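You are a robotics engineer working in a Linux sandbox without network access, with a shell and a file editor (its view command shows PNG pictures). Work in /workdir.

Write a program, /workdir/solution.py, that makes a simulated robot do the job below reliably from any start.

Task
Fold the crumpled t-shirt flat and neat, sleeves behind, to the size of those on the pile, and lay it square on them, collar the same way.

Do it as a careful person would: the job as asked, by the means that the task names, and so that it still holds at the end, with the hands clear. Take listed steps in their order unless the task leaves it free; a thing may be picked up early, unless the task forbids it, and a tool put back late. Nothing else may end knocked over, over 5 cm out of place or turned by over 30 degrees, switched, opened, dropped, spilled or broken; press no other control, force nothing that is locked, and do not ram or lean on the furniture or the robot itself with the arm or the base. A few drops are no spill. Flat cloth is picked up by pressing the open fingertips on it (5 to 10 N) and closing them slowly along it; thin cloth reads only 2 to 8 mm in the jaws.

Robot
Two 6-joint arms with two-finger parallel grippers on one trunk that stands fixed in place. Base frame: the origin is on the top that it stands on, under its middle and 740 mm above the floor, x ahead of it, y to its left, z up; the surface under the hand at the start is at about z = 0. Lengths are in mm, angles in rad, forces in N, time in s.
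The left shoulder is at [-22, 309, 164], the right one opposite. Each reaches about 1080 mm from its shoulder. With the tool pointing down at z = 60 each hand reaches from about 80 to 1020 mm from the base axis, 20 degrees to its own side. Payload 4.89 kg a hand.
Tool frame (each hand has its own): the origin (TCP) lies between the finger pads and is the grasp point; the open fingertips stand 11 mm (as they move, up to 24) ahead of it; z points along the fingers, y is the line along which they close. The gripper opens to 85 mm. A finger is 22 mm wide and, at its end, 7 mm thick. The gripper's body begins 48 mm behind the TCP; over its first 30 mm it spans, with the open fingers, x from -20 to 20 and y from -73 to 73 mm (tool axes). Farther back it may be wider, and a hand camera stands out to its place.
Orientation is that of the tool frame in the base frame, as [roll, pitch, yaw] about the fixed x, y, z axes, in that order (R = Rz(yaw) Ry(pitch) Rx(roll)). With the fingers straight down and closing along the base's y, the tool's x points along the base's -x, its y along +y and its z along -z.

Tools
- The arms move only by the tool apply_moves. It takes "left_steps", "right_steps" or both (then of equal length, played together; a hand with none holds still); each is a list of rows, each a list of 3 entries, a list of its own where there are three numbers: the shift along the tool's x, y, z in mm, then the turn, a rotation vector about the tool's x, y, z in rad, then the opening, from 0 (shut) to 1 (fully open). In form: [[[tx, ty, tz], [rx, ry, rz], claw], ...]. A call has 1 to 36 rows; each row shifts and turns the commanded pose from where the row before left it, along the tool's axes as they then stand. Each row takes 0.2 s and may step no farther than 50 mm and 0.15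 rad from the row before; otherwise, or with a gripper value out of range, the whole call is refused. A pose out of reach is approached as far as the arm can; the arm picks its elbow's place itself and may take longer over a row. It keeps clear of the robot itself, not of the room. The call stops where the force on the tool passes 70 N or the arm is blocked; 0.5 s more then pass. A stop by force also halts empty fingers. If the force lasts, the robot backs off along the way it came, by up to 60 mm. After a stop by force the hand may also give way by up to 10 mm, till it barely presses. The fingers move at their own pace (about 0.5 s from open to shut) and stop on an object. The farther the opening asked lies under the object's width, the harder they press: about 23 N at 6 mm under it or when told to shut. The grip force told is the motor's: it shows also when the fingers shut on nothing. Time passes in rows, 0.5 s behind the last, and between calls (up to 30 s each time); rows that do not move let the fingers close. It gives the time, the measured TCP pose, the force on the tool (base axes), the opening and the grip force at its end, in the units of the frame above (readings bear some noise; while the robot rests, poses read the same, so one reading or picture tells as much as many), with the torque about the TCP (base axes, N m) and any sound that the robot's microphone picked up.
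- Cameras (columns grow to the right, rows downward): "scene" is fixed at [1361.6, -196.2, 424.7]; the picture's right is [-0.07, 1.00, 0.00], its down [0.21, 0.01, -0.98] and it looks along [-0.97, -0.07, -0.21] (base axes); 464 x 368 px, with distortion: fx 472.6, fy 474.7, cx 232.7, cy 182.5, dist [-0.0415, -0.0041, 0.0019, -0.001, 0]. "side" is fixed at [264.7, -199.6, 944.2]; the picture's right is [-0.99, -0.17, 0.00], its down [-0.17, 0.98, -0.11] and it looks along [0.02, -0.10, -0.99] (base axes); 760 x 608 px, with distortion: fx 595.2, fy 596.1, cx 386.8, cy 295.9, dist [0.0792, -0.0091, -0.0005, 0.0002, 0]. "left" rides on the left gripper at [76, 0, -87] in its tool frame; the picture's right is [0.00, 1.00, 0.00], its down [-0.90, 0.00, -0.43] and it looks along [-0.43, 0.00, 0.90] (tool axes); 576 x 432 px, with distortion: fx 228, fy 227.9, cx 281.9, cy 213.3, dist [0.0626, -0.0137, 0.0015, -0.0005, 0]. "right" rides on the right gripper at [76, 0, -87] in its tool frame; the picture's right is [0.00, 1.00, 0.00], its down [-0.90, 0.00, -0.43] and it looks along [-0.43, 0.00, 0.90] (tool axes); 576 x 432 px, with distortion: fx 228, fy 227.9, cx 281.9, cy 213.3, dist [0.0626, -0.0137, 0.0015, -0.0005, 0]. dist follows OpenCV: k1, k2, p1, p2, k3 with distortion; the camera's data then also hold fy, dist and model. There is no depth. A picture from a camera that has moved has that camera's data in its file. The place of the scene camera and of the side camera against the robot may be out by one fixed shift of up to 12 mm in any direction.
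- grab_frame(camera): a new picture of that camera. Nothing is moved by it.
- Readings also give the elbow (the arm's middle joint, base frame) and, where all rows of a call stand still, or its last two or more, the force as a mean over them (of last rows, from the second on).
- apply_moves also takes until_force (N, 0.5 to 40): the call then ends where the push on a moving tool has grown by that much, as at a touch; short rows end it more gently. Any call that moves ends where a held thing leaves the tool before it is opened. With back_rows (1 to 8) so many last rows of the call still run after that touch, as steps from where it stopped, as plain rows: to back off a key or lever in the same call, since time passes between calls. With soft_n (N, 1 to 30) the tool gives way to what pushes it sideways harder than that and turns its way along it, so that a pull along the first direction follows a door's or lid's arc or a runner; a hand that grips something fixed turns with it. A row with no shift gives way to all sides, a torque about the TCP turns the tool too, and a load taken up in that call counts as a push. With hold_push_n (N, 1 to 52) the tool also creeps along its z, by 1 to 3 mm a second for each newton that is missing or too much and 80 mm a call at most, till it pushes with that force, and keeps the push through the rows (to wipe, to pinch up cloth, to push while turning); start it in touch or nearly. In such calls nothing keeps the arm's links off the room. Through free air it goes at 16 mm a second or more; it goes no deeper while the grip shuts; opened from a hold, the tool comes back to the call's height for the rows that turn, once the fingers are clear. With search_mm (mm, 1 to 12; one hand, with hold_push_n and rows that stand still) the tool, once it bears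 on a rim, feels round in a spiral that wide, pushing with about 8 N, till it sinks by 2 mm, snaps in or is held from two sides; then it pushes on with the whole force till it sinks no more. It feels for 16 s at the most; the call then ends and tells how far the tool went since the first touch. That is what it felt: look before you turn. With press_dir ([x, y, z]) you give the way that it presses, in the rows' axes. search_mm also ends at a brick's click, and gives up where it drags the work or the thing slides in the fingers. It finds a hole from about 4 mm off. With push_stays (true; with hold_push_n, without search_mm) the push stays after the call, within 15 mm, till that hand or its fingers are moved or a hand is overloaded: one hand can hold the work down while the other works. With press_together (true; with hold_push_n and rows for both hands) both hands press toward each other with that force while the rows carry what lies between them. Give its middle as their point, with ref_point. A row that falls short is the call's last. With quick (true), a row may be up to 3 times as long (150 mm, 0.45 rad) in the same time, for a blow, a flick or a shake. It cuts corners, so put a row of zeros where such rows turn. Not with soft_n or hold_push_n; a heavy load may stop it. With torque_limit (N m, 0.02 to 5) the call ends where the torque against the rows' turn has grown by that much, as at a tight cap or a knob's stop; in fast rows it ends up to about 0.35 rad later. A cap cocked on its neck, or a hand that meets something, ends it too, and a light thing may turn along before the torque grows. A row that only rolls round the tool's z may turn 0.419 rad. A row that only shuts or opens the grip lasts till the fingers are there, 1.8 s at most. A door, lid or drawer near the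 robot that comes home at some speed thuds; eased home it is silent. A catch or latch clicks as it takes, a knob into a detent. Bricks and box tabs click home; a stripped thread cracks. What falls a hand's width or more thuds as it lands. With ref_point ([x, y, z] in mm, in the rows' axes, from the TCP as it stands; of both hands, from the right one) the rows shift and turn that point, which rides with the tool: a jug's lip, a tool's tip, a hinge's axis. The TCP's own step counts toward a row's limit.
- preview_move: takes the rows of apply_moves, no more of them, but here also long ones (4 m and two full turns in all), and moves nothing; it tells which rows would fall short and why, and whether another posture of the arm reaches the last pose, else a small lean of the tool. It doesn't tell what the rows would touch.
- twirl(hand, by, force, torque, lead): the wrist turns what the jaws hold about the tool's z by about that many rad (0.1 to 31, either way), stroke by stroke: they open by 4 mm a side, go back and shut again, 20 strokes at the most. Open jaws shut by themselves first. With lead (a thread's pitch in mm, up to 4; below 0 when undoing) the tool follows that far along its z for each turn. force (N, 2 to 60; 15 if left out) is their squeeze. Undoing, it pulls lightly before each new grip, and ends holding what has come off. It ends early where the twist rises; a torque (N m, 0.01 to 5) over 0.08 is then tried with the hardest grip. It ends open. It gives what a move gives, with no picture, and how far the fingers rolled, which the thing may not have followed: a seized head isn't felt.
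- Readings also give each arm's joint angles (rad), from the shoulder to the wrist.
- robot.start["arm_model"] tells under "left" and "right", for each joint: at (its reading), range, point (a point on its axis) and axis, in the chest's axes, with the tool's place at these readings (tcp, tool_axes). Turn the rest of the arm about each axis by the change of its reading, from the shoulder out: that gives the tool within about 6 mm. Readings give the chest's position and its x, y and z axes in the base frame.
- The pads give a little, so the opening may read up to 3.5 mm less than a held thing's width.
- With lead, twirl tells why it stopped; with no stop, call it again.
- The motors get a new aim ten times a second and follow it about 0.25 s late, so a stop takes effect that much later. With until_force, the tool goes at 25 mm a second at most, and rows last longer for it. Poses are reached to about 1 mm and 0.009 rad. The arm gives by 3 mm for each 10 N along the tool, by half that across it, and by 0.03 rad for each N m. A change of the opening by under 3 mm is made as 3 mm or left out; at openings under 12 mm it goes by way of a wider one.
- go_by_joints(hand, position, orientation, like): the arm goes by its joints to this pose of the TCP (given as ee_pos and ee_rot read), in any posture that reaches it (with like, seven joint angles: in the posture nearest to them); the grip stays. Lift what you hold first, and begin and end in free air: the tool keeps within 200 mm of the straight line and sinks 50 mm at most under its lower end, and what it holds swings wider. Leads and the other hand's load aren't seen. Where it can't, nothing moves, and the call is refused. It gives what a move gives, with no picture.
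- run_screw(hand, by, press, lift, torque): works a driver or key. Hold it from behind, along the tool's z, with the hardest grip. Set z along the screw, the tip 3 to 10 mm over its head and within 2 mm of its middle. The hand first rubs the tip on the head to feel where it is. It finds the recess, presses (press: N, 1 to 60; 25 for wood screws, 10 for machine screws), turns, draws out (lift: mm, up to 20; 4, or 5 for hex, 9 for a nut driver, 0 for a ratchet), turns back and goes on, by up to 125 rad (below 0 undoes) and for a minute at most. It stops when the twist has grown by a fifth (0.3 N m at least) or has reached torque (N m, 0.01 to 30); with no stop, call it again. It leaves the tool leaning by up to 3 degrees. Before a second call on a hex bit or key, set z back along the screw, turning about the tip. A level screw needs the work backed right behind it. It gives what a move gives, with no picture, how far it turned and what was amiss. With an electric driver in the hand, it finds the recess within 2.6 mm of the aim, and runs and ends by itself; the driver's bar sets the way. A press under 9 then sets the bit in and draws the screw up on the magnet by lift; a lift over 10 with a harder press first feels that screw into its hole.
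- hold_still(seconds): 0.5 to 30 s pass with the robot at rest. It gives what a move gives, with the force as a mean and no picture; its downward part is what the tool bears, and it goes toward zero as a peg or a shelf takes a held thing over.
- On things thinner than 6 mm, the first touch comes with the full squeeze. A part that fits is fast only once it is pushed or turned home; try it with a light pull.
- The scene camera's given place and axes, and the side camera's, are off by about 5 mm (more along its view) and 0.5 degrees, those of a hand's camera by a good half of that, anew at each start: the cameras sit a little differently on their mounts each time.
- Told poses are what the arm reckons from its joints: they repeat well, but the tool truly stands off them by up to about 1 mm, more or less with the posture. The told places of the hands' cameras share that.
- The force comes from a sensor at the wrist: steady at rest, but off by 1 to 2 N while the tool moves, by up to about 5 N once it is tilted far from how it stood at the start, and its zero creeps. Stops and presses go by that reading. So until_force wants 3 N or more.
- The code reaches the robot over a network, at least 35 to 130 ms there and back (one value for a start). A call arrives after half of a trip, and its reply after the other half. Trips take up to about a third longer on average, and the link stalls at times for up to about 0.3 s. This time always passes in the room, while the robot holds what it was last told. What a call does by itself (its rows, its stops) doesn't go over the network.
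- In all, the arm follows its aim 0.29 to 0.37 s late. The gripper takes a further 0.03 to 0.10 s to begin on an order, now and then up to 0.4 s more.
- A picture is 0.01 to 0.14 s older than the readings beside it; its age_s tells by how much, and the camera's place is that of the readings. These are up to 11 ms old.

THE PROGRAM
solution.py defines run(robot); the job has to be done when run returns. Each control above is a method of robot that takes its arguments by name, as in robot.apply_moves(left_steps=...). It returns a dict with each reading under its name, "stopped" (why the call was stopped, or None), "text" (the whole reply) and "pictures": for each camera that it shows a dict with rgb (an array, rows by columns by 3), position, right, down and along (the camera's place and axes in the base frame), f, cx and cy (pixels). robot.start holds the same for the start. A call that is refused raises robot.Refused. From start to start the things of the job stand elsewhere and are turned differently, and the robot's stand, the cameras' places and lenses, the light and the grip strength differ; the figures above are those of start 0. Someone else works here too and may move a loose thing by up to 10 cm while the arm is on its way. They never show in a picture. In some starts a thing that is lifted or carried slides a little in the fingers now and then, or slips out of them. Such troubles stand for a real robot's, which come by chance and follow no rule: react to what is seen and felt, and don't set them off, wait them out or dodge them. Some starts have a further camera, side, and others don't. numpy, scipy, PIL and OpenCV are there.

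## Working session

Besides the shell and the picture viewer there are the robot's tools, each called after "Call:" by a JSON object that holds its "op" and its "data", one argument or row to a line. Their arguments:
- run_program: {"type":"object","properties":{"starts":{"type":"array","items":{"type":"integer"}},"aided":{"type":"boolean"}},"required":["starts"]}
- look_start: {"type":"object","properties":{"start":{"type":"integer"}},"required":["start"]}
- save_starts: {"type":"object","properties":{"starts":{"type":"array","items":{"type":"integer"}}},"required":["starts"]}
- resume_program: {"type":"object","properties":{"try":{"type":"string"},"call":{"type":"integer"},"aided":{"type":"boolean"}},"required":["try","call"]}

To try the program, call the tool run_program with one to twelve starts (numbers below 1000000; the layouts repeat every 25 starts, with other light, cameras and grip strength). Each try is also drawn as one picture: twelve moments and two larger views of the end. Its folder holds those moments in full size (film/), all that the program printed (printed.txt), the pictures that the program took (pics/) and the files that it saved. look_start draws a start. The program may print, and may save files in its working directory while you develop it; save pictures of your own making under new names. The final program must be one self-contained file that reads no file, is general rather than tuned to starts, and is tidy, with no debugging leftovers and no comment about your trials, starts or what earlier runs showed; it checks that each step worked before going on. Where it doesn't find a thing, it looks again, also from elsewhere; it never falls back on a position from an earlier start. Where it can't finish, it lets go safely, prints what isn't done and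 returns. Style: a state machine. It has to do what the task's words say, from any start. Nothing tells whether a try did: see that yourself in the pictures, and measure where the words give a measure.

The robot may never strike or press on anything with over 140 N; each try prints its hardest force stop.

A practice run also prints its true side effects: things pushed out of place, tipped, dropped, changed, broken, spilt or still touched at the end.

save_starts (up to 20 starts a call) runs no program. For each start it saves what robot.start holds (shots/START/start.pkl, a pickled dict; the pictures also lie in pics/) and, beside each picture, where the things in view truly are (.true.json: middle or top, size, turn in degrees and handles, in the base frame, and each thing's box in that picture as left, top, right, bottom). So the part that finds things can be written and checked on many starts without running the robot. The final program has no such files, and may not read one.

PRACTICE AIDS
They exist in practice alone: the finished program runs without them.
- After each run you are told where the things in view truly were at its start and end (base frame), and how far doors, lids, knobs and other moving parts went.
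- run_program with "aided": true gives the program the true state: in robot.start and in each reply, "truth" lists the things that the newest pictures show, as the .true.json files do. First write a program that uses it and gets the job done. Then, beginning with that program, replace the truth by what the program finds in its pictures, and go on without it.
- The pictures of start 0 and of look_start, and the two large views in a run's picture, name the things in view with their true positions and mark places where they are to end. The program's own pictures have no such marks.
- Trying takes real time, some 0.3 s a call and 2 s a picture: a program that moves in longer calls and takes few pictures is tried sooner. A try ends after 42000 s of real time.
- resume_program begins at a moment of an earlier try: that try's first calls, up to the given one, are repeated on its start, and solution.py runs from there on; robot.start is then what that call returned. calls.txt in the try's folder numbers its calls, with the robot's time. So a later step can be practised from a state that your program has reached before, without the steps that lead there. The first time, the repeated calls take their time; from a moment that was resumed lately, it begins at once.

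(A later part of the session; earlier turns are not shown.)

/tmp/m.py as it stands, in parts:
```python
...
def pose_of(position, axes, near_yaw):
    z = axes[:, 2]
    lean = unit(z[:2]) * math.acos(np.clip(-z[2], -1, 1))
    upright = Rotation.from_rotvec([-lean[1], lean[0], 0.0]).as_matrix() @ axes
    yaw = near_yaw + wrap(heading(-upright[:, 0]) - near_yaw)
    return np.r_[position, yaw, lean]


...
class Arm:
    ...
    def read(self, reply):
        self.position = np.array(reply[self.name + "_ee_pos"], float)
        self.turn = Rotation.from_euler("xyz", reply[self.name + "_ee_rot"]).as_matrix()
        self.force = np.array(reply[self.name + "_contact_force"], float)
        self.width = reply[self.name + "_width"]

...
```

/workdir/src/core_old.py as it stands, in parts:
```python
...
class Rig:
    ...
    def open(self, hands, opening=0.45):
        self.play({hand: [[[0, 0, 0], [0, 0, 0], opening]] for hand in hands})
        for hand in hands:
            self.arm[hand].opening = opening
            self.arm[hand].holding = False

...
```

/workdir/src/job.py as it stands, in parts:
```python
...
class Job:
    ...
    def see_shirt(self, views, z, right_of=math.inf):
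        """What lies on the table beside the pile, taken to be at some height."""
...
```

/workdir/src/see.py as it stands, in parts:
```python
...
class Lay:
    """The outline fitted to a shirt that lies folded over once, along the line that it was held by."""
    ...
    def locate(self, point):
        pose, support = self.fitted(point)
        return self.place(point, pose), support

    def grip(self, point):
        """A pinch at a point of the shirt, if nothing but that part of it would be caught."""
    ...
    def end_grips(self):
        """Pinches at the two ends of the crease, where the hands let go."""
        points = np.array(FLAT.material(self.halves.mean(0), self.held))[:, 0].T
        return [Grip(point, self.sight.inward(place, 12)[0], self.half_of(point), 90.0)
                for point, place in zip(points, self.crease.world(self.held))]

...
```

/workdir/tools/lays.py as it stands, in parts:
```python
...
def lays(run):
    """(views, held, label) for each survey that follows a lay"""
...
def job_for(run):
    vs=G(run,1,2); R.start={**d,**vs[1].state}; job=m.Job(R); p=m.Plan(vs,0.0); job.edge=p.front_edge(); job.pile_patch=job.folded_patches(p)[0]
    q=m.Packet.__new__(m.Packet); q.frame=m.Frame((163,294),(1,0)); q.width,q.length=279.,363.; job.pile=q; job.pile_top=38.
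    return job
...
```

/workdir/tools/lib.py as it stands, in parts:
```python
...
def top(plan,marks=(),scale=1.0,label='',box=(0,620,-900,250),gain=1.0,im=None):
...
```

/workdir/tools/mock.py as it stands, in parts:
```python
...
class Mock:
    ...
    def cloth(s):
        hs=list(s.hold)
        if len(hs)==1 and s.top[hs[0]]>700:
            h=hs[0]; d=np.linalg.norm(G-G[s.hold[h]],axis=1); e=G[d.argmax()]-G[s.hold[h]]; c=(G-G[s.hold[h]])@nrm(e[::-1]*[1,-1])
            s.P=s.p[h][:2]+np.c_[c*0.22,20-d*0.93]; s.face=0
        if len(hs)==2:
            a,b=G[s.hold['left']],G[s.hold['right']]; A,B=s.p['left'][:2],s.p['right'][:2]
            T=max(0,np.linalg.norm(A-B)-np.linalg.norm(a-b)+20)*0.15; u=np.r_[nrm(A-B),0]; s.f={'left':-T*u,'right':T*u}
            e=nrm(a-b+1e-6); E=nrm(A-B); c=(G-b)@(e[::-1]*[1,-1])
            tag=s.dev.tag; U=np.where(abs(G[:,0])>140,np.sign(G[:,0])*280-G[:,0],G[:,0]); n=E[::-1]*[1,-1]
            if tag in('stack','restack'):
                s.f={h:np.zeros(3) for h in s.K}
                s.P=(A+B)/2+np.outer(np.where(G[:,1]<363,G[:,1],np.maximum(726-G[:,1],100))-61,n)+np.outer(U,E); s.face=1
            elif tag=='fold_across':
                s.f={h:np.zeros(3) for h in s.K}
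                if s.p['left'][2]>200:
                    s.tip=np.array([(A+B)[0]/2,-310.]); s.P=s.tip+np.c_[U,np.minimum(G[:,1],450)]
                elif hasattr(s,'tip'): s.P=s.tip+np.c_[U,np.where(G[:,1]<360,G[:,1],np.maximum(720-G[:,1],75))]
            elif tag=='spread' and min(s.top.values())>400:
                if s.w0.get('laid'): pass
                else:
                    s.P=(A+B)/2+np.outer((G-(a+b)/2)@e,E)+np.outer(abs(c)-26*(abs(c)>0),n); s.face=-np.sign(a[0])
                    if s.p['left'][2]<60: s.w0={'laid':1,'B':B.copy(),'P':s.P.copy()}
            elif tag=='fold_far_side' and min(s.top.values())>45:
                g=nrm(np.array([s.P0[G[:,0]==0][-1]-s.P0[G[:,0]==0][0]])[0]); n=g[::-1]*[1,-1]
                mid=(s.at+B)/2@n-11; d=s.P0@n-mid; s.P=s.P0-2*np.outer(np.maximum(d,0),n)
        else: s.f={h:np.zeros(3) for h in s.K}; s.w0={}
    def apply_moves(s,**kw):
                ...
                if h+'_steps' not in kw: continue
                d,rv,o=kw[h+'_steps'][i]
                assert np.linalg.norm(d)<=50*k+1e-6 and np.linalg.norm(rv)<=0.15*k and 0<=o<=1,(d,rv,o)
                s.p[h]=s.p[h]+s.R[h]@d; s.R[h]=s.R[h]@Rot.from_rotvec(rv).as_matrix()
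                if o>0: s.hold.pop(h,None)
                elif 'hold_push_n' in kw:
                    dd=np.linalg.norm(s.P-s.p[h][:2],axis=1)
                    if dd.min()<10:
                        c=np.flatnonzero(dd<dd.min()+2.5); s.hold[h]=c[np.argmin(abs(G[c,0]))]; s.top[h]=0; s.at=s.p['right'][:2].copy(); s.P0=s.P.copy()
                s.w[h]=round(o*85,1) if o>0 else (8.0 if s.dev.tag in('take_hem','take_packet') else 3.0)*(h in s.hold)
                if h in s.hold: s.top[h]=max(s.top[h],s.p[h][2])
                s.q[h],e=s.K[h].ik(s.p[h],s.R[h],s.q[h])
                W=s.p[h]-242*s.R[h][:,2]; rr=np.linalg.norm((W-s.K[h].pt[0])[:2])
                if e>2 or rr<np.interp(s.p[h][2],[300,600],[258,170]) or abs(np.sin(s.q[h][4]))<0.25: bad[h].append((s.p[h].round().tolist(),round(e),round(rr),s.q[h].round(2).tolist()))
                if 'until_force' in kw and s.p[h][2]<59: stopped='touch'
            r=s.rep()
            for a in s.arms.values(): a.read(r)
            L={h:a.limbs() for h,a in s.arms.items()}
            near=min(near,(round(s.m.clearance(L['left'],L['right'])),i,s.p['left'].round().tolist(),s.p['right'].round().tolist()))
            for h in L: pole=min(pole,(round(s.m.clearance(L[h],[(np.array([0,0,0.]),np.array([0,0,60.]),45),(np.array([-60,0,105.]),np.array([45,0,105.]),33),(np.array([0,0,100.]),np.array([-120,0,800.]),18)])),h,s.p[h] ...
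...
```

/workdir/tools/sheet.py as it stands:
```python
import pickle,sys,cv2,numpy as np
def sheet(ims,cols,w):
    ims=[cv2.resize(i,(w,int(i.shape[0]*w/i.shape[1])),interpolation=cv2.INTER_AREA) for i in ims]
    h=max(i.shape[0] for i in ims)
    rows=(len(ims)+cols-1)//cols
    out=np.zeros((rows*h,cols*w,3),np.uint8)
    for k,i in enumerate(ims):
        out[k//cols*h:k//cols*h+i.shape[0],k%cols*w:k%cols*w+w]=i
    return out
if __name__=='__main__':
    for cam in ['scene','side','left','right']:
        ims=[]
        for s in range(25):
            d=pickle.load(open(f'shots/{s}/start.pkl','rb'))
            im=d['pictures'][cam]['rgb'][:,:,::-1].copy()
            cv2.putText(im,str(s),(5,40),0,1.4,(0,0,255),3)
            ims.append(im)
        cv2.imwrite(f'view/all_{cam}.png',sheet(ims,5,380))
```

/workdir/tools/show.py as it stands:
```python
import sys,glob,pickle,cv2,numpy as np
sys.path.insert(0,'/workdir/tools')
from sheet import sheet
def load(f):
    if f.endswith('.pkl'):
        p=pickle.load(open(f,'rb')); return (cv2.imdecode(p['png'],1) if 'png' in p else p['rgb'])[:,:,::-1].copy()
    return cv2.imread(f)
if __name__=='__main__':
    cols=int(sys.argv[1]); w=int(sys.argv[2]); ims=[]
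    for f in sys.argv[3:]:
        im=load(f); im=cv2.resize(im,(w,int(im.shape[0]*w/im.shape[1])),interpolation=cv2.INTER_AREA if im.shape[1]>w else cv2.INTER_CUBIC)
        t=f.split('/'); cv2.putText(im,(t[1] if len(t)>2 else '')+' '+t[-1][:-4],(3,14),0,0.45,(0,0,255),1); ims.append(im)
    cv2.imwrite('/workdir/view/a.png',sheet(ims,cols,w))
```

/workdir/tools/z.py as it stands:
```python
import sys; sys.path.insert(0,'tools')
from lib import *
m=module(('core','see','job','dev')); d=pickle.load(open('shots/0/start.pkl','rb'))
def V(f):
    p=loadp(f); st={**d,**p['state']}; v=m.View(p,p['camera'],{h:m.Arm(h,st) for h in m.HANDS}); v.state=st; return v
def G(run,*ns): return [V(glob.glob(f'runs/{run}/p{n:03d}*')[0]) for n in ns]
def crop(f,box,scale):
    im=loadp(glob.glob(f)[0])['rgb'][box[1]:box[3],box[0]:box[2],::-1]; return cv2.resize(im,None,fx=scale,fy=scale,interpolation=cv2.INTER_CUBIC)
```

View /workdir/view/a.png

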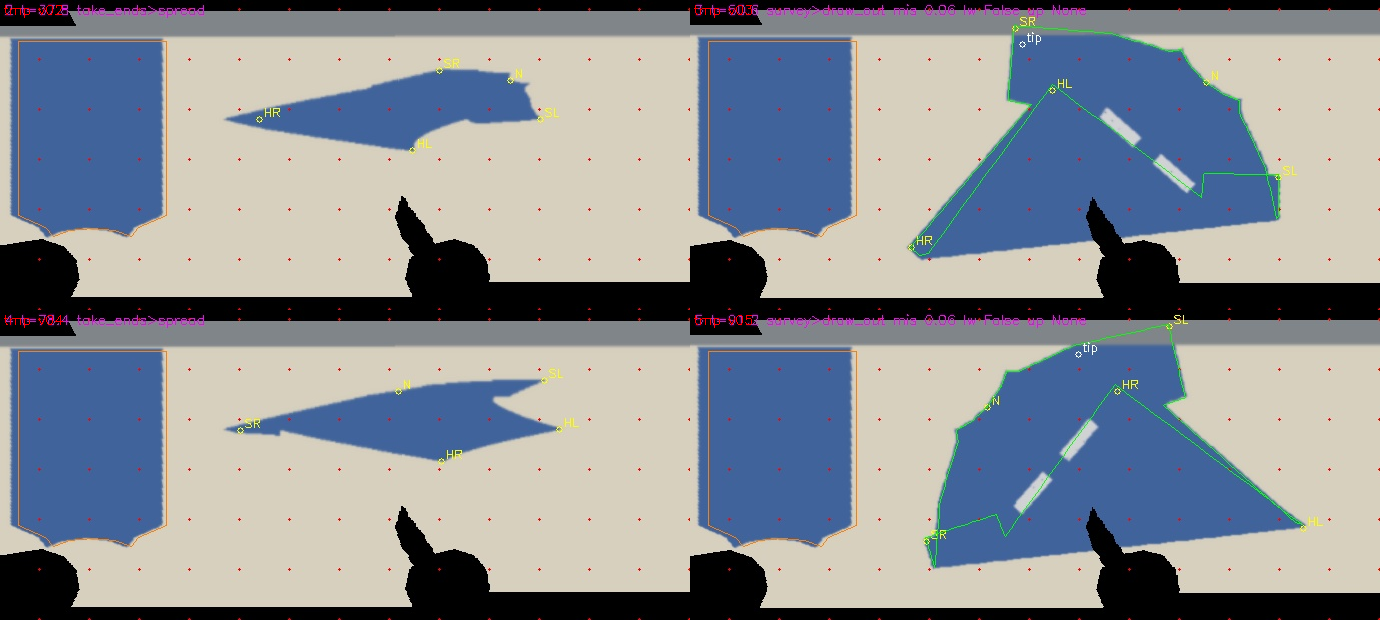

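```bash
cd /workdir; cat tools/lib.py | head -40; cat > /tmp/t.py <<'EOF'
exec(open('tools/lays.py').read())
run='../../tmp/mock0'
job=job_for(run)
vs=G(run,8,9)
for h in m.HANDS:
    job.rig[h].read(vs[1].state); job.rig[h].pose=m.pose_of(job.rig[h].position,job.rig[h].turn,0.0)
job.sight=job.see_shirt(vs,4.0); job.lay=lay=m.Lay(job.sight,np.array([[136,-94],[201,-682.]]))
print(lay.misfit,lay.halves,lay.collar)
for g in lay.end_grips(): print(g)
O=m.Outline
for side in (1,-1):
    for u in (143,113,175,205,250,300):
        p=np.array([side*u,O.top(u)+21]); print(p,lay.locate(p),lay.grip(p))
    for u,v in [(216,639),(200,639),(180,639),(143,639),(216,600),(216,560),(216,520)]:
        p=np.array([side*u,v]); print(p,lay.locate(p),lay.grip(p))
EOF
python /tmp/t.py
```

```text
import sys,pickle,glob,cv2,re,types,time,numpy as np
sys.path.insert(0,'/workdir/tools')
from sheet import sheet
def module(parts=('core','see','job')):
    m=types.ModuleType('m'); exec(compile(''.join(open(f'/workdir/src/{p}.py').read() for p in parts),'/tmp/m.py','exec'),m.__dict__)
    open('/tmp/m.py','w').write(''.join(open(f'/workdir/src/{p}.py').read() for p in parts)); return m
def loadp(f):
    p=pickle.load(open(f,'rb'))
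    if 'png' in p: p['rgb']=cv2.imdecode(p['png'],1)
    return p
def loadview(f,mod):
    p=loadp(f); st=p['state']
    arms={h:mod.Arm(h,st) for h in mod.HANDS}
    v=mod.View(p,p['camera'],arms); v.state=st; v.arms=arms
    return v
def top(plan,marks=(),scale=1.0,label='',box=(0,620,-900,250),gain=1.0,im=None):
    im=np.clip(plan.colour*[215,208,190]*gain,0,255).astype('u1') if im is None else im
    i0,i1=[int((x-plan.LOW[0])/2) for x in box[:2]]; j0,j1=[int((y-plan.LOW[1])/2) for y in box[2:]]
    im=im[i0:i1,j0:j1][::-1,::-1,::-1].copy()
    im=cv2.resize(im,None,fx=scale,fy=scale,interpolation=cv2.INTER_AREA if scale<1 else cv2.INTER_CUBIC)
    def px(p): return (int(((box[3]-p[1])/2-0.5)*scale),int(((box[1]-p[0])/2-0.5)*scale))
    for x in range(-300,1000,100):
        for y in range(-1100,800,100): cv2.circle(im,px((x,y)),1,(0,0,255),-1)
        cv2.putText(im,str(x),(2,px((x,0))[1]+3),0,0.33,(0,200,255),1)
    for y in range(-1100,800,100): cv2.putText(im,str(y),(px((0,y))[0]-12,im.shape[0]-3),0,0.33,(0,200,255),1)
    for m in marks:
        if isinstance(m[0],str):
            c=m[2] if len(m)>2 else (0,255,255)
            cv2.circle(im,px(m[1]),3,c,1); cv2.putText(im,m[0],(px(m[1])[0]+4,px(m[1])[1]-3),0,0.4,c,1)
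        else:
            cv2.polylines(im,[np.array([px(q) for q in m[0]])],True,m[1],1)
    cv2.putText(im,label,(30,14),0,0.5,(255,0,255),1)
    return im
def truthmarks(st):
    t=[t for t in (st.get('truth') or []) if 'neck' in t]
    if not t: return []
    return [(n,c) for n,c in zip(['HR','HL','SL','SR','N'],t[0]['own_corners']+[t[0]['neck']])]
def laymarks(m,lay):
    O=m.FLAT.corners; O=np.concatenate([np.linspace(a,b,20) for a,b in zip(O,np.roll(O,-1,0))])
    return [([lay.place(p) for p in O],(0,255,0))]
0.05754255813360215 [[ -2.39069722  79.         359.        ]
 [ -2.39069722  79.         361.        ]] [ -2.38355437  75.55516052 359.55554199]
Grip(point=array([-125.88809,  579.5377 ], dtype=float32), place=array([124., -96.]), half=0, cost=90.0)
Grip(point=array([283.89108, 140.45903], dtype=float32), place=array([ 190., -684.]), half=0, cost=90.0)
[143.          61.12389381] (array([ 329.43624914, -630.91194174]), np.float64(0.8358605769308688)) Grip(point=array([143.        ,  61.12389381]), place=array([ 329.43624914, -630.91194174]), half=0, cost=0.0)
[113.          47.84955752] (array([ 358.97052396, -616.75770683]), np.float64(0.9082737341206043)) Grip(point=array([113.        ,  47.84955752]), place=array([ 358.97052396, -616.75770683]), half=0, cost=0.0)
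[175.          75.28318584] (array([ 297.28573065, -646.76270507]), np.float64(0.745299873962615)) Grip(point=array([175.        ,  75.28318584]), place=array([ 297.28573065, -646.76270507]), half=0, cost=0.0)
[205.          88.55752212] (array([ 267.7541738 , -660.91918261]), np.float64(0.6327604765452286)) Grip(point=array([205.        ,  88.55752212]), place=array([ 267.7541738 , -660.91918261]), half=0, cost=np.float64(16.93953612591421))
[250.         121.37735849] (array([ 209.21469564, -679.32503216]), np.float64(0.4669838491305503)) None
[300.         158.16981132] (array([ 201.12582318, -680.7712008 ]), np.float64(0.37497978562210416)) None
[216 639] (array([ 429.13646494, -241.74634836]), np.float64(0.2702675934300822)) None
[200 639] (array([ 416.29345782, -232.31956458]), np.float64(0.3060692210484971)) None
[180 639] (array([ 400.8842753 , -219.77915666]), np.float64(0.36556041886651247)) None
[143 639] (array([ 371.73726689, -198.40571924]), np.float64(0.4771394847798422)) None
[216 600] (array([ 405.17209686, -273.37318885]), np.float64(0.20278560565611553)) None
[216 560] (array([ 380.18159539, -306.71296116]), np.float64(0.11220601567276724)) None
[216 520] (array([ 356.19784277, -338.32435677]), np.float64(0.03129497686338013)) None
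[-143.           61.12389381] (array([ 514.56758828, -415.57207378]), np.float64(0.46488608551989014)) Grip(point=array([-143.        ,   61.12389381]), place=array([ 514.56758828, -415.57207378]), half=0, cost=np.float64(14.106834868806589))
[-113.           47.84955752] (array([ 505.26313614, -446.5940536 ]), np.float64(0.5837998893010353)) Grip(point=array([-113.        ,   47.84955752]), place=array([ 505.26313614, -446.5940536 ]), half=0, cost=np.float64(6.9720066419378774))
[-175.           75.28318584] (array([ 524.49239057, -382.48199592]), np.float64(0.33020585310586864)) None
[-205.           88.55752212] (array([ 533.79684272, -351.4600161 ]), np.float64(0.2121334278446061)) None
[-250.          121.37735849] (array([ 538.56760768, -295.97509983]), np.float64(0.18272527004211622)) None
[-300.          158.16981132] (array([ 547.12298888, -234.59710098]), np.float64(0.40549272716055057)) None
[-216  639] (array([126.74962534,  11.78596098]), np.float64(0.4951667288131714)) None
[-200  639] (array([116.29810495,  -0.18620041]), np.float64(0.48081629287021704)) None
[-180  639] (array([118.59480947,   2.12379835]), np.float64(0.2563437903793488)) None
[-143  639] (array([148.9521915 , -20.11081145]), np.float64(0.29096131225947475)) None
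[-216  600] (array([156.2939115 , -13.20380819]), np.float64(0.6084451533441608)) None
[-216  560] (array([187.34570372, -39.48301125]), np.float64(0.7038728555556225)) None
[-216  520] (array([216.97607208, -65.85072186]), np.float64(0.7519364144377493)) None
```

```bash
cd /workdir; python - <<'EOF'
s=open('tools/mock.py').read()
s=s.replace("s.top[h]=0; s.at=s.p['right'][:2].copy(); s.P0=s.P.copy()","""s.top[h]=0; s.at=s.p['right'][:2].copy(); s.P0=s.P.copy()
                        near=lambda u,v:np.linalg.norm(G-[u,v],axis=1).argmin()
                        if s.dev.tag=='draw_out': s.sg=s.rng.choice([-1,1]); s.hold[h]=near(s.sg*222,645)
                        if s.dev.tag=='take_ends': s.hold[h]=near(s.sg*222,645) if h=='left' else near(-s.sg*345,185)""")
s=s.replace("s.P=s.p[h][:2]+np.c_[c*0.22,20-d*0.93]","s.P=s.p[h][:2]+np.c_[c*0.22,20-d*0.97]")
open('tools/mock.py','w').write(s)
EOF
time python tools/mock.py 0 1; for n in 0 1; do cut -c1-200 /tmp/mock$n/log.txt | grep -v "^#"; done
```

```text
crash
start 0 sim time 18
crash
start 1 sim time 18
Tue Dec 29 11:41:33 2026
layout 0
-- find_pile at call 0
   pile [[341. 294.]] 0.0 298 390 top 39.0 edge 552.0
-- survey at call 7
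   1 t=10.2 survey>draw_out
-- draw_out at call 10
Traceback (most recent call last):
  File "/workdir/solution.py", line 1181, in run
    try: job.run()
         ~~~~~~~^^
  File "/workdir/solution.py", line 648, in run
    state = state()
  File "/workdir/solution.py", line 1129, in g
    try: nxt=f()
             ~^^
  File "/workdir/solution.py", line 894, in draw_out
    return self.lay_rope if self.pinch({"right": self.tip}, 2.0) else self.survey
                            ~~~~~~~~~~^^^^^^^^^^^^^^^^^^^^^^^^^^
  File "/workdir/solution.py", line 758, in pinch
    self.rig.fingers(hands, [opening] * 3 + [*np.linspace(opening, 0, round(opening / 0.09) + 1)], hold_push_n=self.PRESS + attempt)
    ~~~~~~~~~~~~~~~~^^^^^^^^^^^^^^^^^^^^^^^^^^^^^^^^^^^^^^^^^^^^^^^^^^^^^^^^^^^^^^^^^^^^^^^^^^^^^^^^^^^^^^^^^^^^^^^^^^^^^^^^^^^^^^^^
  File "/workdir/solution.py", line 234, in fingers
    self.play({hand: rows for hand in hands}, **options)
    ~~~~~~~~~^^^^^^^^^^^^^^^^^^^^^^^^^^^^^^^^^^^^^^^^^^^
  File "/workdir/solution.py", line 170, in play
    reply = self.robot.apply_moves(**{hand + "_steps": r for hand, r in rows.items()}, **options)
  File "/workdir/solution.py", line 1080, in apply_moves
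    rep=s.r.apply_moves(**kw); s.calls+=1
  File "/workdir/tools/mock.py", line 83, in apply_moves
    near=min(near,(round(s.m.clearance(L['left'],L['right'])),i,s.p['left'].round().tolist(),s.p['right'].round().tolist()))
TypeError: '<' not supported between instances of 'tuple' and 'function'

Tue Dec 29 11:41:34 2026
Tue Dec 29 11:41:34 2026
layout 1
-- find_pile at call 0
   pile [[341. 294.]] 0.0 298 390 top 39.0 edge 552.0
-- survey at call 7
   1 t=10.2 survey>draw_out
-- draw_out at call 10
Traceback (most recent call last):
  File "/workdir/solution.py", line 1181, in run
    try: job.run()
         ~~~~~~~^^
  File "/workdir/solution.py", line 648, in run
    state = state()
  File "/workdir/solution.py", line 1129, in g
    try: nxt=f()
             ~^^
  File "/workdir/solution.py", line 894, in draw_out
    return self.lay_rope if self.pinch({"right": self.tip}, 2.0) else self.survey
                            ~~~~~~~~~~^^^^^^^^^^^^^^^^^^^^^^^^^^
  File "/workdir/solution.py", line 758, in pinch
    self.rig.fingers(hands, [opening] * 3 + [*np.linspace(opening, 0, round(opening / 0.09) + 1)], hold_push_n=self.PRESS + attempt)
    ~~~~~~~~~~~~~~~~^^^^^^^^^^^^^^^^^^^^^^^^^^^^^^^^^^^^^^^^^^^^^^^^^^^^^^^^^^^^^^^^^^^^^^^^^^^^^^^^^^^^^^^^^^^^^^^^^^^^^^^^^^^^^^^^
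  File "/workdir/solution.py", line 234, in fingers
    self.play({hand: rows for hand in hands}, **options)
    ~~~~~~~~~^^^^^^^^^^^^^^^^^^^^^^^^^^^^^^^^^^^^^^^^^^^
  File "/workdir/solution.py", line 170, in play
    reply = self.robot.apply_moves(**{hand + "_steps": r for hand, r in rows.items()}, **options)
  File "/workdir/solution.py", line 1080, in apply_moves
    rep=s.r.apply_moves(**kw); s.calls+=1
  File "/workdir/tools/mock.py", line 83, in apply_moves
    near=min(near,(round(s.m.clearance(L['left'],L['right'])),i,s.p['left'].round().tolist(),s.p['right'].round().tolist()))
TypeError: '<' not supported between instances of 'tuple' and 'function'

Tue Dec 29 11:41:35 2026
real	0m3.011s
user	0m2.620s
sys	0m0.404s
```

```bash
cd /workdir; sed -i 's/near=lambda u,v/nr=lambda u,v/; s/s.hold\[h\]=near(s.sg\*222,645) if h==.left. else near(/s.hold[h]=nr(s.sg*222,645) if h=="left" else nr(/; s/s.hold\[h\]=near(s.sg\*222,645)$/s.hold[h]=nr(s.sg*222,645)/' tools/mock.py; time python tools/mock.py 0 1; for n in 0 1; do cut -c1-200 /tmp/mock$n/log.txt | grep -v "^#"; done
```

```text
  POLE 48 spread (-26, 'left', [127.0, -9.0, 37.0])
  POLE 49 spread (-26, 'left', [127.0, -9.0, 37.0])
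  POLE 52 survey (-10, 'left', [127.0, -9.0, 85.0])
  POLE 91 spread (-26, 'left', [127.0, -9.0, 37.0])
  POLE 92 spread (-26, 'left', [127.0, -9.0, 37.0])
  POLE 95 survey (-10, 'left', [127.0, -9.0, 85.0])
  POLE 134 spread (-26, 'left', [127.0, -9.0, 37.0])
  POLE 135 spread (-26, 'left', [127.0, -9.0, 37.0])
  POLE 138 survey (-10, 'left', [127.0, -9.0, 85.0])
  POLE 177 spread (-26, 'left', [127.0, -9.0, 37.0])
  POLE 178 spread (-26, 'left', [127.0, -9.0, 37.0])
  POLE 181 survey (-10, 'left', [127.0, -9.0, 85.0])
start 0 sim time 181
  POLE 49 spread (-26, 'left', [127.0, -9.0, 37.0])
  POLE 50 spread (-26, 'left', [127.0, -9.0, 37.0])
  POLE 53 survey (-10, 'left', [127.0, -9.0, 85.0])
  POLE 92 spread (-26, 'left', [127.0, -9.0, 37.0])
  POLE 93 spread (-26, 'left', [127.0, -9.0, 37.0])
  POLE 96 survey (-10, 'left', [127.0, -9.0, 85.0])
  POLE 134 spread (-26, 'left', [127.0, -9.0, 37.0])
  POLE 135 spread (-26, 'left', [127.0, -9.0, 37.0])
  POLE 138 survey (-10, 'left', [127.0, -9.0, 85.0])
  POLE 177 spread (-26, 'left', [127.0, -9.0, 37.0])
  POLE 178 spread (-26, 'left', [127.0, -9.0, 37.0])
  POLE 181 survey (-10, 'left', [127.0, -9.0, 85.0])
start 1 sim time 181
Tue Dec 29 11:41:57 2026
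layout 0
-- find_pile at call 0
   pile [[341. 294.]] 0.0 298 390 top 39.0 edge 552.0
-- survey at call 7
   1 t=10.2 survey>draw_out
-- draw_out at call 10
-- lay_rope at call 13
-- take_ends at call 16
   2 t=37.4 take_ends>spread
-- spread at call 21
-- survey at call 27
   halves [[-2.25, 61.0, 415.0], [-2.25, 61.0, 415.0]] 0.985
   3 t=52.4 survey>draw_out mis 0.05 lw False up None
-- draw_out at call 30
-- lay_rope at call 33
-- take_ends at call 36
   4 t=80.0 take_ends>spread
-- spread at call 41
-- survey at call 47
   halves [[-2.25, 61.0, 415.0], [-2.25, 61.0, 415.0]] 0.985
   5 t=95.0 survey>draw_out mis 0.05 lw False up None
-- draw_out at call 50
-- lay_rope at call 53
-- take_ends at call 56
   6 t=122.6 take_ends>spread
-- spread at call 61
-- survey at call 67
   halves [[-2.25, 61.0, 415.0], [-2.25, 61.0, 415.0]] 0.985
   7 t=137.6 survey>draw_out mis 0.05 lw False up None
-- draw_out at call 70
-- lay_rope at call 73
-- take_ends at call 76
   8 t=165.6 take_ends>spread
-- spread at call 81
-- survey at call 87
   halves [[-2.25, 61.0, 415.0], [-2.25, 61.0, 415.0]] 0.985
   9 t=180.6 survey>draw_out mis 0.05 lw False up None
END Enough()
Tue Dec 29 11:42:06 2026
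Tue Dec 29 11:42:06 2026
layout 1
-- find_pile at call 0
   pile [[341. 294.]] 0.0 298 390 top 39.0 edge 552.0
-- survey at call 7
   1 t=10.2 survey>draw_out
-- draw_out at call 10
-- lay_rope at call 13
-- take_ends at call 16
   2 t=38.0 take_ends>spread
-- spread at call 21
-- survey at call 27
   halves [[-2.25, 61.0, 414.0], [-2.25, 61.0, 414.0]] 0.985
   3 t=53.0 survey>draw_out mis 0.05 lw False up None
-- draw_out at call 30
-- lay_rope at call 33
-- take_ends at call 36
   4 t=80.6 take_ends>spread
-- spread at call 41
-- survey at call 47
   halves [[-2.25, 61.0, 414.0], [-2.25, 61.0, 414.0]] 0.985
   5 t=95.6 survey>draw_out mis 0.05 lw False up None
-- draw_out at call 50
-- lay_rope at call 53
-- take_ends at call 56
   6 t=123.2 take_ends>spread
-- spread at call 61
-- survey at call 67
   halves [[-2.25, 61.0, 414.0], [-2.25, 61.0, 414.0]] 0.985
   7 t=138.2 survey>draw_out mis 0.05 lw False up None
-- draw_out at call 70
-- lay_rope at call 73
-- take_ends at call 76
   8 t=165.8 take_ends>spread
-- spread at call 81
-- survey at call 87
   halves [[-2.25, 61.0, 414.0], [-2.25, 61.0, 414.0]] 0.985
   9 t=180.8 survey>draw_out mis 0.05 lw False up None
END Enough()
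Tue Dec 29 11:42:16 2026
real	0m19.581s
user	0m21.482s
sys	0m1.550s
```

```bash
cd /workdir; python tools/show.py 2 690 /tmp/mock0/v0[2-3].jpg; grep -n "spread\|take_ends" /tmp/mock0/log.txt | head -14 | cut -c1-160; grep -n "NEAR_LINE\|def spread" -A3 src/job_V1.py | head -60; sed -n '/def spread/,/return self.survey/p' src/job_V1.py
```

```text
25:-- take_ends at call 16
26:#17 [    1] t=31.0 take_ends n=15  L[300 -80 560] w85.0 F[0.0 0.0 0.0] R[330 -580 560] w35.7 F[0.0 0.0 0.0] 
27:#18 pic 6 left take_ends ([[443, -409, 5], [380, 18, 5], [282, -435, 5], [380, -689, 5], [302, -615, 5]], 0.3)
28:#19 pic 7 right take_ends ([[443, -409, 5], [380, 18, 5], [282, -435, 5], [380, -689, 5], [302, -615, 5]], 0.3)
29:#20 [    2] t=33.8 take_ends n=10  L[380 -40 30] w35.7 F[0.0 0.0 0.0] R[366 -652 30] w35.7 F[0.0 0.0 0.0] 
30:#21 [    2] t=37.4 take_ends n=9 push L[380 -40 30] w3.0 F[-0.0 -0.0 -0.0] R[366 -652 30] w3.0 F[0.0 0.0 0.0] 
31:   2 t=37.4 take_ends>spread
32:-- spread at call 21
33:#22 [    2] t=40.0 spread n=9  L[607 -39 570] w3.0 F[-0.0 -0.0 -0.0] R[607 -661 570] w3.0 F[0.0 0.0 0.0] 
34:#23 [    2] t=41.0 spread n=1  L[607 -15 570] w3.0 F[-0.0 -0.0 -0.0] R[607 -685 570] w3.0 F[0.0 0.0 0.0] 
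35:#24 [    2] t=42.0 spread n=1  L[607 9 570] w3.0 F[-0.0 -1.3 -0.0] R[607 -709 570] w3.0 F[0.0 1.3 0.0] 
36:#25 [    2] t=43.0 spread n=1  L[607 33 570] w3.0 F[-0.0 -8.5 -0.0] R[607 -733 570] w3.0 F[0.0 8.5 0.0] 
37:#26 [    2] t=48.4 spread n=23  L[127 -9 37] w3.0 F[0.8 -7.7 -0.0] R[210 -766 37] w3.0 F[-0.8 7.7 0.0] 
38:#27 [    2] t=49.4 spread n=1  L[127 -9 37] w35.7 F[0.0 0.0 0.0] R[210 -766 37] w35.7 F[0.0 0.0 0.0] 
14:    NEAR_LINE, SKEW, TAPER = 174.0, 0.15, 14.0
15-    GRIP_IN, GRIP_DOWN = 15.0, 21.0
16-    LOOP, DRAG_HEIGHT, TRAIL = 35.0, 445.0, 340.0
17-    MOST_STEPS = 45
--
293:    def spread(self):
294-        """Hangs the shirt from both hands beyond the table's edge, and drags it back over the edge to lie flat."""
295-        span, most = self.span
296-        beyond = self.edge + 85
--
308:        line = Frame((self.NEAR_LINE, -420), direction(QUARTER + (self.SKEW if self.flap_on_top else 0)))
309-        top = min(max(span - 675, -85), self.pile_side() - 100) + 420
310-        hem = top + 5 - math.sqrt(span ** 2 - flap ** 2)
311-        ends = line.world([(top, 0), (hem, -flap)])
    def spread(self):
        """Hangs the shirt from both hands beyond the table's edge, and drags it back over the edge to lie flat."""
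        span, most = self.span
        beyond = self.edge + 85
        middle = -300 if self.grips is None else -330
        rise = [np.r_[arm.pose[:2] + 0.25 * (np.array([beyond, middle + way * span / 2]) - arm.pose[:2]), 260]
                for arm, way in ((self.left, 1), (self.right, -1))]
        self.rig.move({arm.name: [arm.at(place, 0.75 * arm.pose[3] - 0.25 * QUARTER),
                                  arm.at([beyond - 30, middle + way * span / 2, 570], -QUARTER, along=(1, 0))]
                       for arm, place, way in zip((self.left, self.right), rise, (1, -1))}, pace=75)
        if most > span:
            self.stretch(most)
        span = dist(self.left.pose, self.right.pose)
        points = self.grips and np.abs([grip.point for grip in self.grips])
        flap = points[1, 0] - self.pile.width / 2 if self.flap_on_top else 0.0
        line = Frame((self.NEAR_LINE, -420), direction(QUARTER + (self.SKEW if self.flap_on_top else 0)))
        top = min(max(span - 675, -85), self.pile_side() - 100) + 420
        hem = top + 5 - math.sqrt(span ** 2 - flap ** 2)
        ends = line.world([(top, 0), (hem, -flap)])
        self.carry(*[[[beyond, ends[0, 1] + 45 - back, 490], [beyond - 20, ends[0, 1] + 45 - back, 70], [*end, 37]]
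                     for end, back in zip(ends, (0, span))], [70, 70, 52])
        inward = self.TAPER if flap > 30 else 0.0
        if inward:
            self.turn_over({"right": line.world([top + 8 - math.sqrt(span ** 2 - (flap + 2 * inward) ** 2), flap + 2 * inward])[0]})
        if self.flap_on_top:
            points[1, 0] -= flap + inward
        self.let_go()
        self.held = line.world([(top, 0), (hem, inward)]), points
        return self.survey
```

View /workdir/view/a.png

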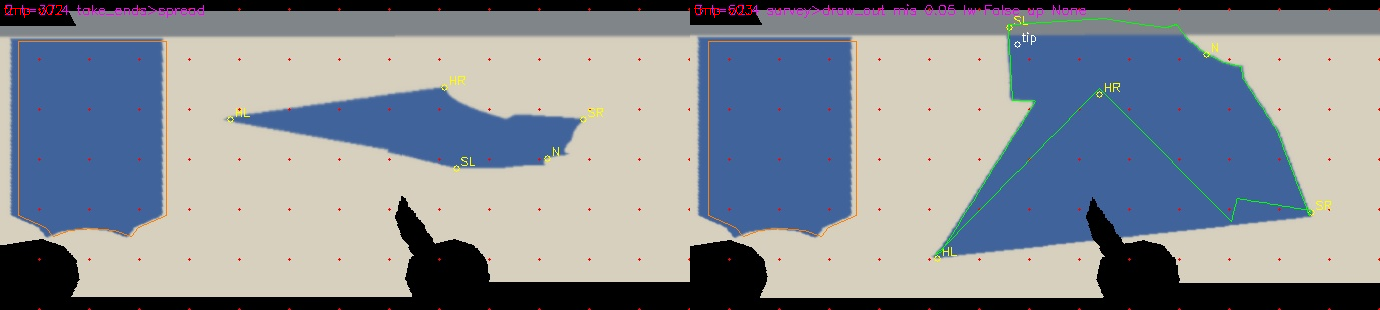

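```bash
cd /workdir; python - <<'EOF'
import glob,cv2,numpy as np,sys
sys.path.insert(0,'tools')
from sheet import sheet
ims=[]
for n in range(13,25):
    im=cv2.imread(f'runs/016_start{n}/v03.jpg'); im=np.vstack([im[:20,0:470],im[20:290,170:640]]); cv2.putText(im,str(n),(3,285),0,0.6,(0,0,255),2); ims.append(im)
cv2.imwrite('view/a.png',sheet(ims,3,470))
EOF
grep -h "survey>" runs/016_start*/log.txt | cut -c1-70 | awk '{printf "%s | ", $0; if (NR%3==0) print ""}' | head -40
```

```text
   1 t=13.1 survey>draw_out |    3 t=58.2 survey>take_side mis 0.23 lw False up True cr 270 340 |    4 t=86.5 survey>take_side mis 0.10 lw True up False cr 134 238 | 
   5 t=104.2 survey>take_side mis 0.10 lw True up False cr 134 238 |    6 t=122.3 survey>take_side mis 0.10 lw True up False cr 131 240 |    7 t=141.3 survey>take_side mis 0.10 lw True up False cr 134 237 | 
   1 t=13.6 survey>draw_out |    3 t=59.7 survey>take_side mis 0.33 lw False up True cr 239 336 |    4 t=85.6 survey>take_side mis 0.16 lw True up False cr 119 181 | 
   5 t=112.2 survey>take_side mis 0.23 lw True up True cr 178 120 |    6 t=134.6 survey>take_side mis 0.22 lw True up False cr 179 124 |    7 t=160.7 survey>take_side mis 0.26 lw True up True cr 178 121 | 
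   1 t=12.9 survey>draw_out |    3 t=54.7 survey>take_side mis 0.24 lw False up True cr 216 353 |    4 t=90.1 survey>draw_out mis 0.60 lw False up True cr 248 275 | 
   6 t=128.0 survey>take_side mis 0.24 lw False up True cr 247 250 |    7 t=150.6 survey>take_side mis 0.35 lw False up False cr 83 42 |    1 t=12.3 survey>draw_out | 
   3 t=48.2 survey>take_side mis 0.29 lw False up True cr 274 354 |    4 t=78.2 survey>take_side mis 0.19 lw True up False cr 130 82 |    5 t=100.6 survey>take_side mis 0.27 lw True up True cr 143 93 | 
   6 t=128.0 survey>take_side mis 0.24 lw True up False cr 129 86 |    7 t=149.2 survey>take_side mis 0.29 lw True up True cr 134 100 |    1 t=12.0 survey>draw_out | 
   3 t=55.2 survey>take_side mis 0.26 lw False up True cr 441 424 |    4 t=76.3 survey>take_side mis 0.14 lw True up False cr 131 240 |    5 t=95.7 survey>take_side mis 0.20 lw True up False cr 119 160 | 
   6 t=116.9 survey>take_side mis 0.25 lw True up True cr 145 107 |    7 t=147.2 survey>fold_far_side mis 0.28 lw True up False cr 133 106 |    1 t=12.4 survey>draw_out | 
   3 t=59.1 survey>take_side mis 0.21 lw False up True cr 297 373 |    4 t=84.4 survey>take_side mis 0.33 lw True up True cr 97 210 |    5 t=108.2 survey>take_side mis 0.25 lw True up False cr 188 184 | 
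   6 t=131.9 survey>take_side mis 0.34 lw True up True cr 208 216 |    7 t=142.0 survey>draw_out |    1 t=12.9 survey>draw_out | 
   3 t=54.8 survey>take_side mis 0.30 lw False up True cr 369 393 |    4 t=80.3 survey>take_side mis 0.36 lw False up False cr 112 168 |    5 t=112.7 survey>take_side mis 0.33 lw True up True cr 153 81 | 
   6 t=139.3 survey>take_side mis 0.37 lw False up False cr 147 101 |    7 t=166.4 survey>take_side mis 0.36 lw False up True cr 131 102 |    1 t=11.7 survey>draw_out | 
   3 t=55.1 survey>take_side mis 0.25 lw False up True cr 254 331 |    4 t=82.3 survey>take_side mis 0.14 lw True up False cr 98 208 |    5 t=106.3 survey>take_side mis 0.21 lw True up False cr 108 126 | 
   6 t=131.6 survey>fold_far_side mis 0.20 lw True up False cr 134 103 |    1 t=12.6 survey>draw_out |    3 t=52.5 survey>take_side mis 0.17 lw False up True cr 412 413 | 
   4 t=79.8 survey>take_side mis 0.17 lw True up False cr 95 228 |    5 t=103.5 survey>take_side mis 0.30 lw True up False cr 78 102 |    6 t=131.3 survey>take_side mis 0.28 lw True up False cr 132 89 | 
   7 t=159.4 survey>take_side mis 0.21 lw True up True cr 139 110 |    1 t=12.7 survey>draw_out |    3 t=59.8 survey>take_side mis 0.32 lw False up False cr 226 377 | 
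   4 t=95.7 survey>take_side mis 0.48 lw False up True cr 112 210 |    5 t=124.8 survey>take_side mis 0.14 lw True up False cr 152 83 |    6 t=157.3 survey>take_side mis 0.24 lw True up True cr 141 109 | 
   1 t=12.7 survey>draw_out |    3 t=59.6 survey>take_side mis 0.30 lw False up True cr 267 388 |    4 t=98.8 survey>fold_far_side mis 0.20 lw True up False cr 132 94 | 
   1 t=11.9 survey>draw_out |    3 t=57.2 survey>take_side mis 0.31 lw False up True cr 272 378 |    4 t=82.7 survey>take_side mis 0.06 lw True up False cr 146 222 | 
   5 t=107.6 survey>take_side mis 0.25 lw True up True cr 149 153 |    6 t=131.6 survey>fold_far_side mis 0.30 lw True up False cr 153 126 | 
```

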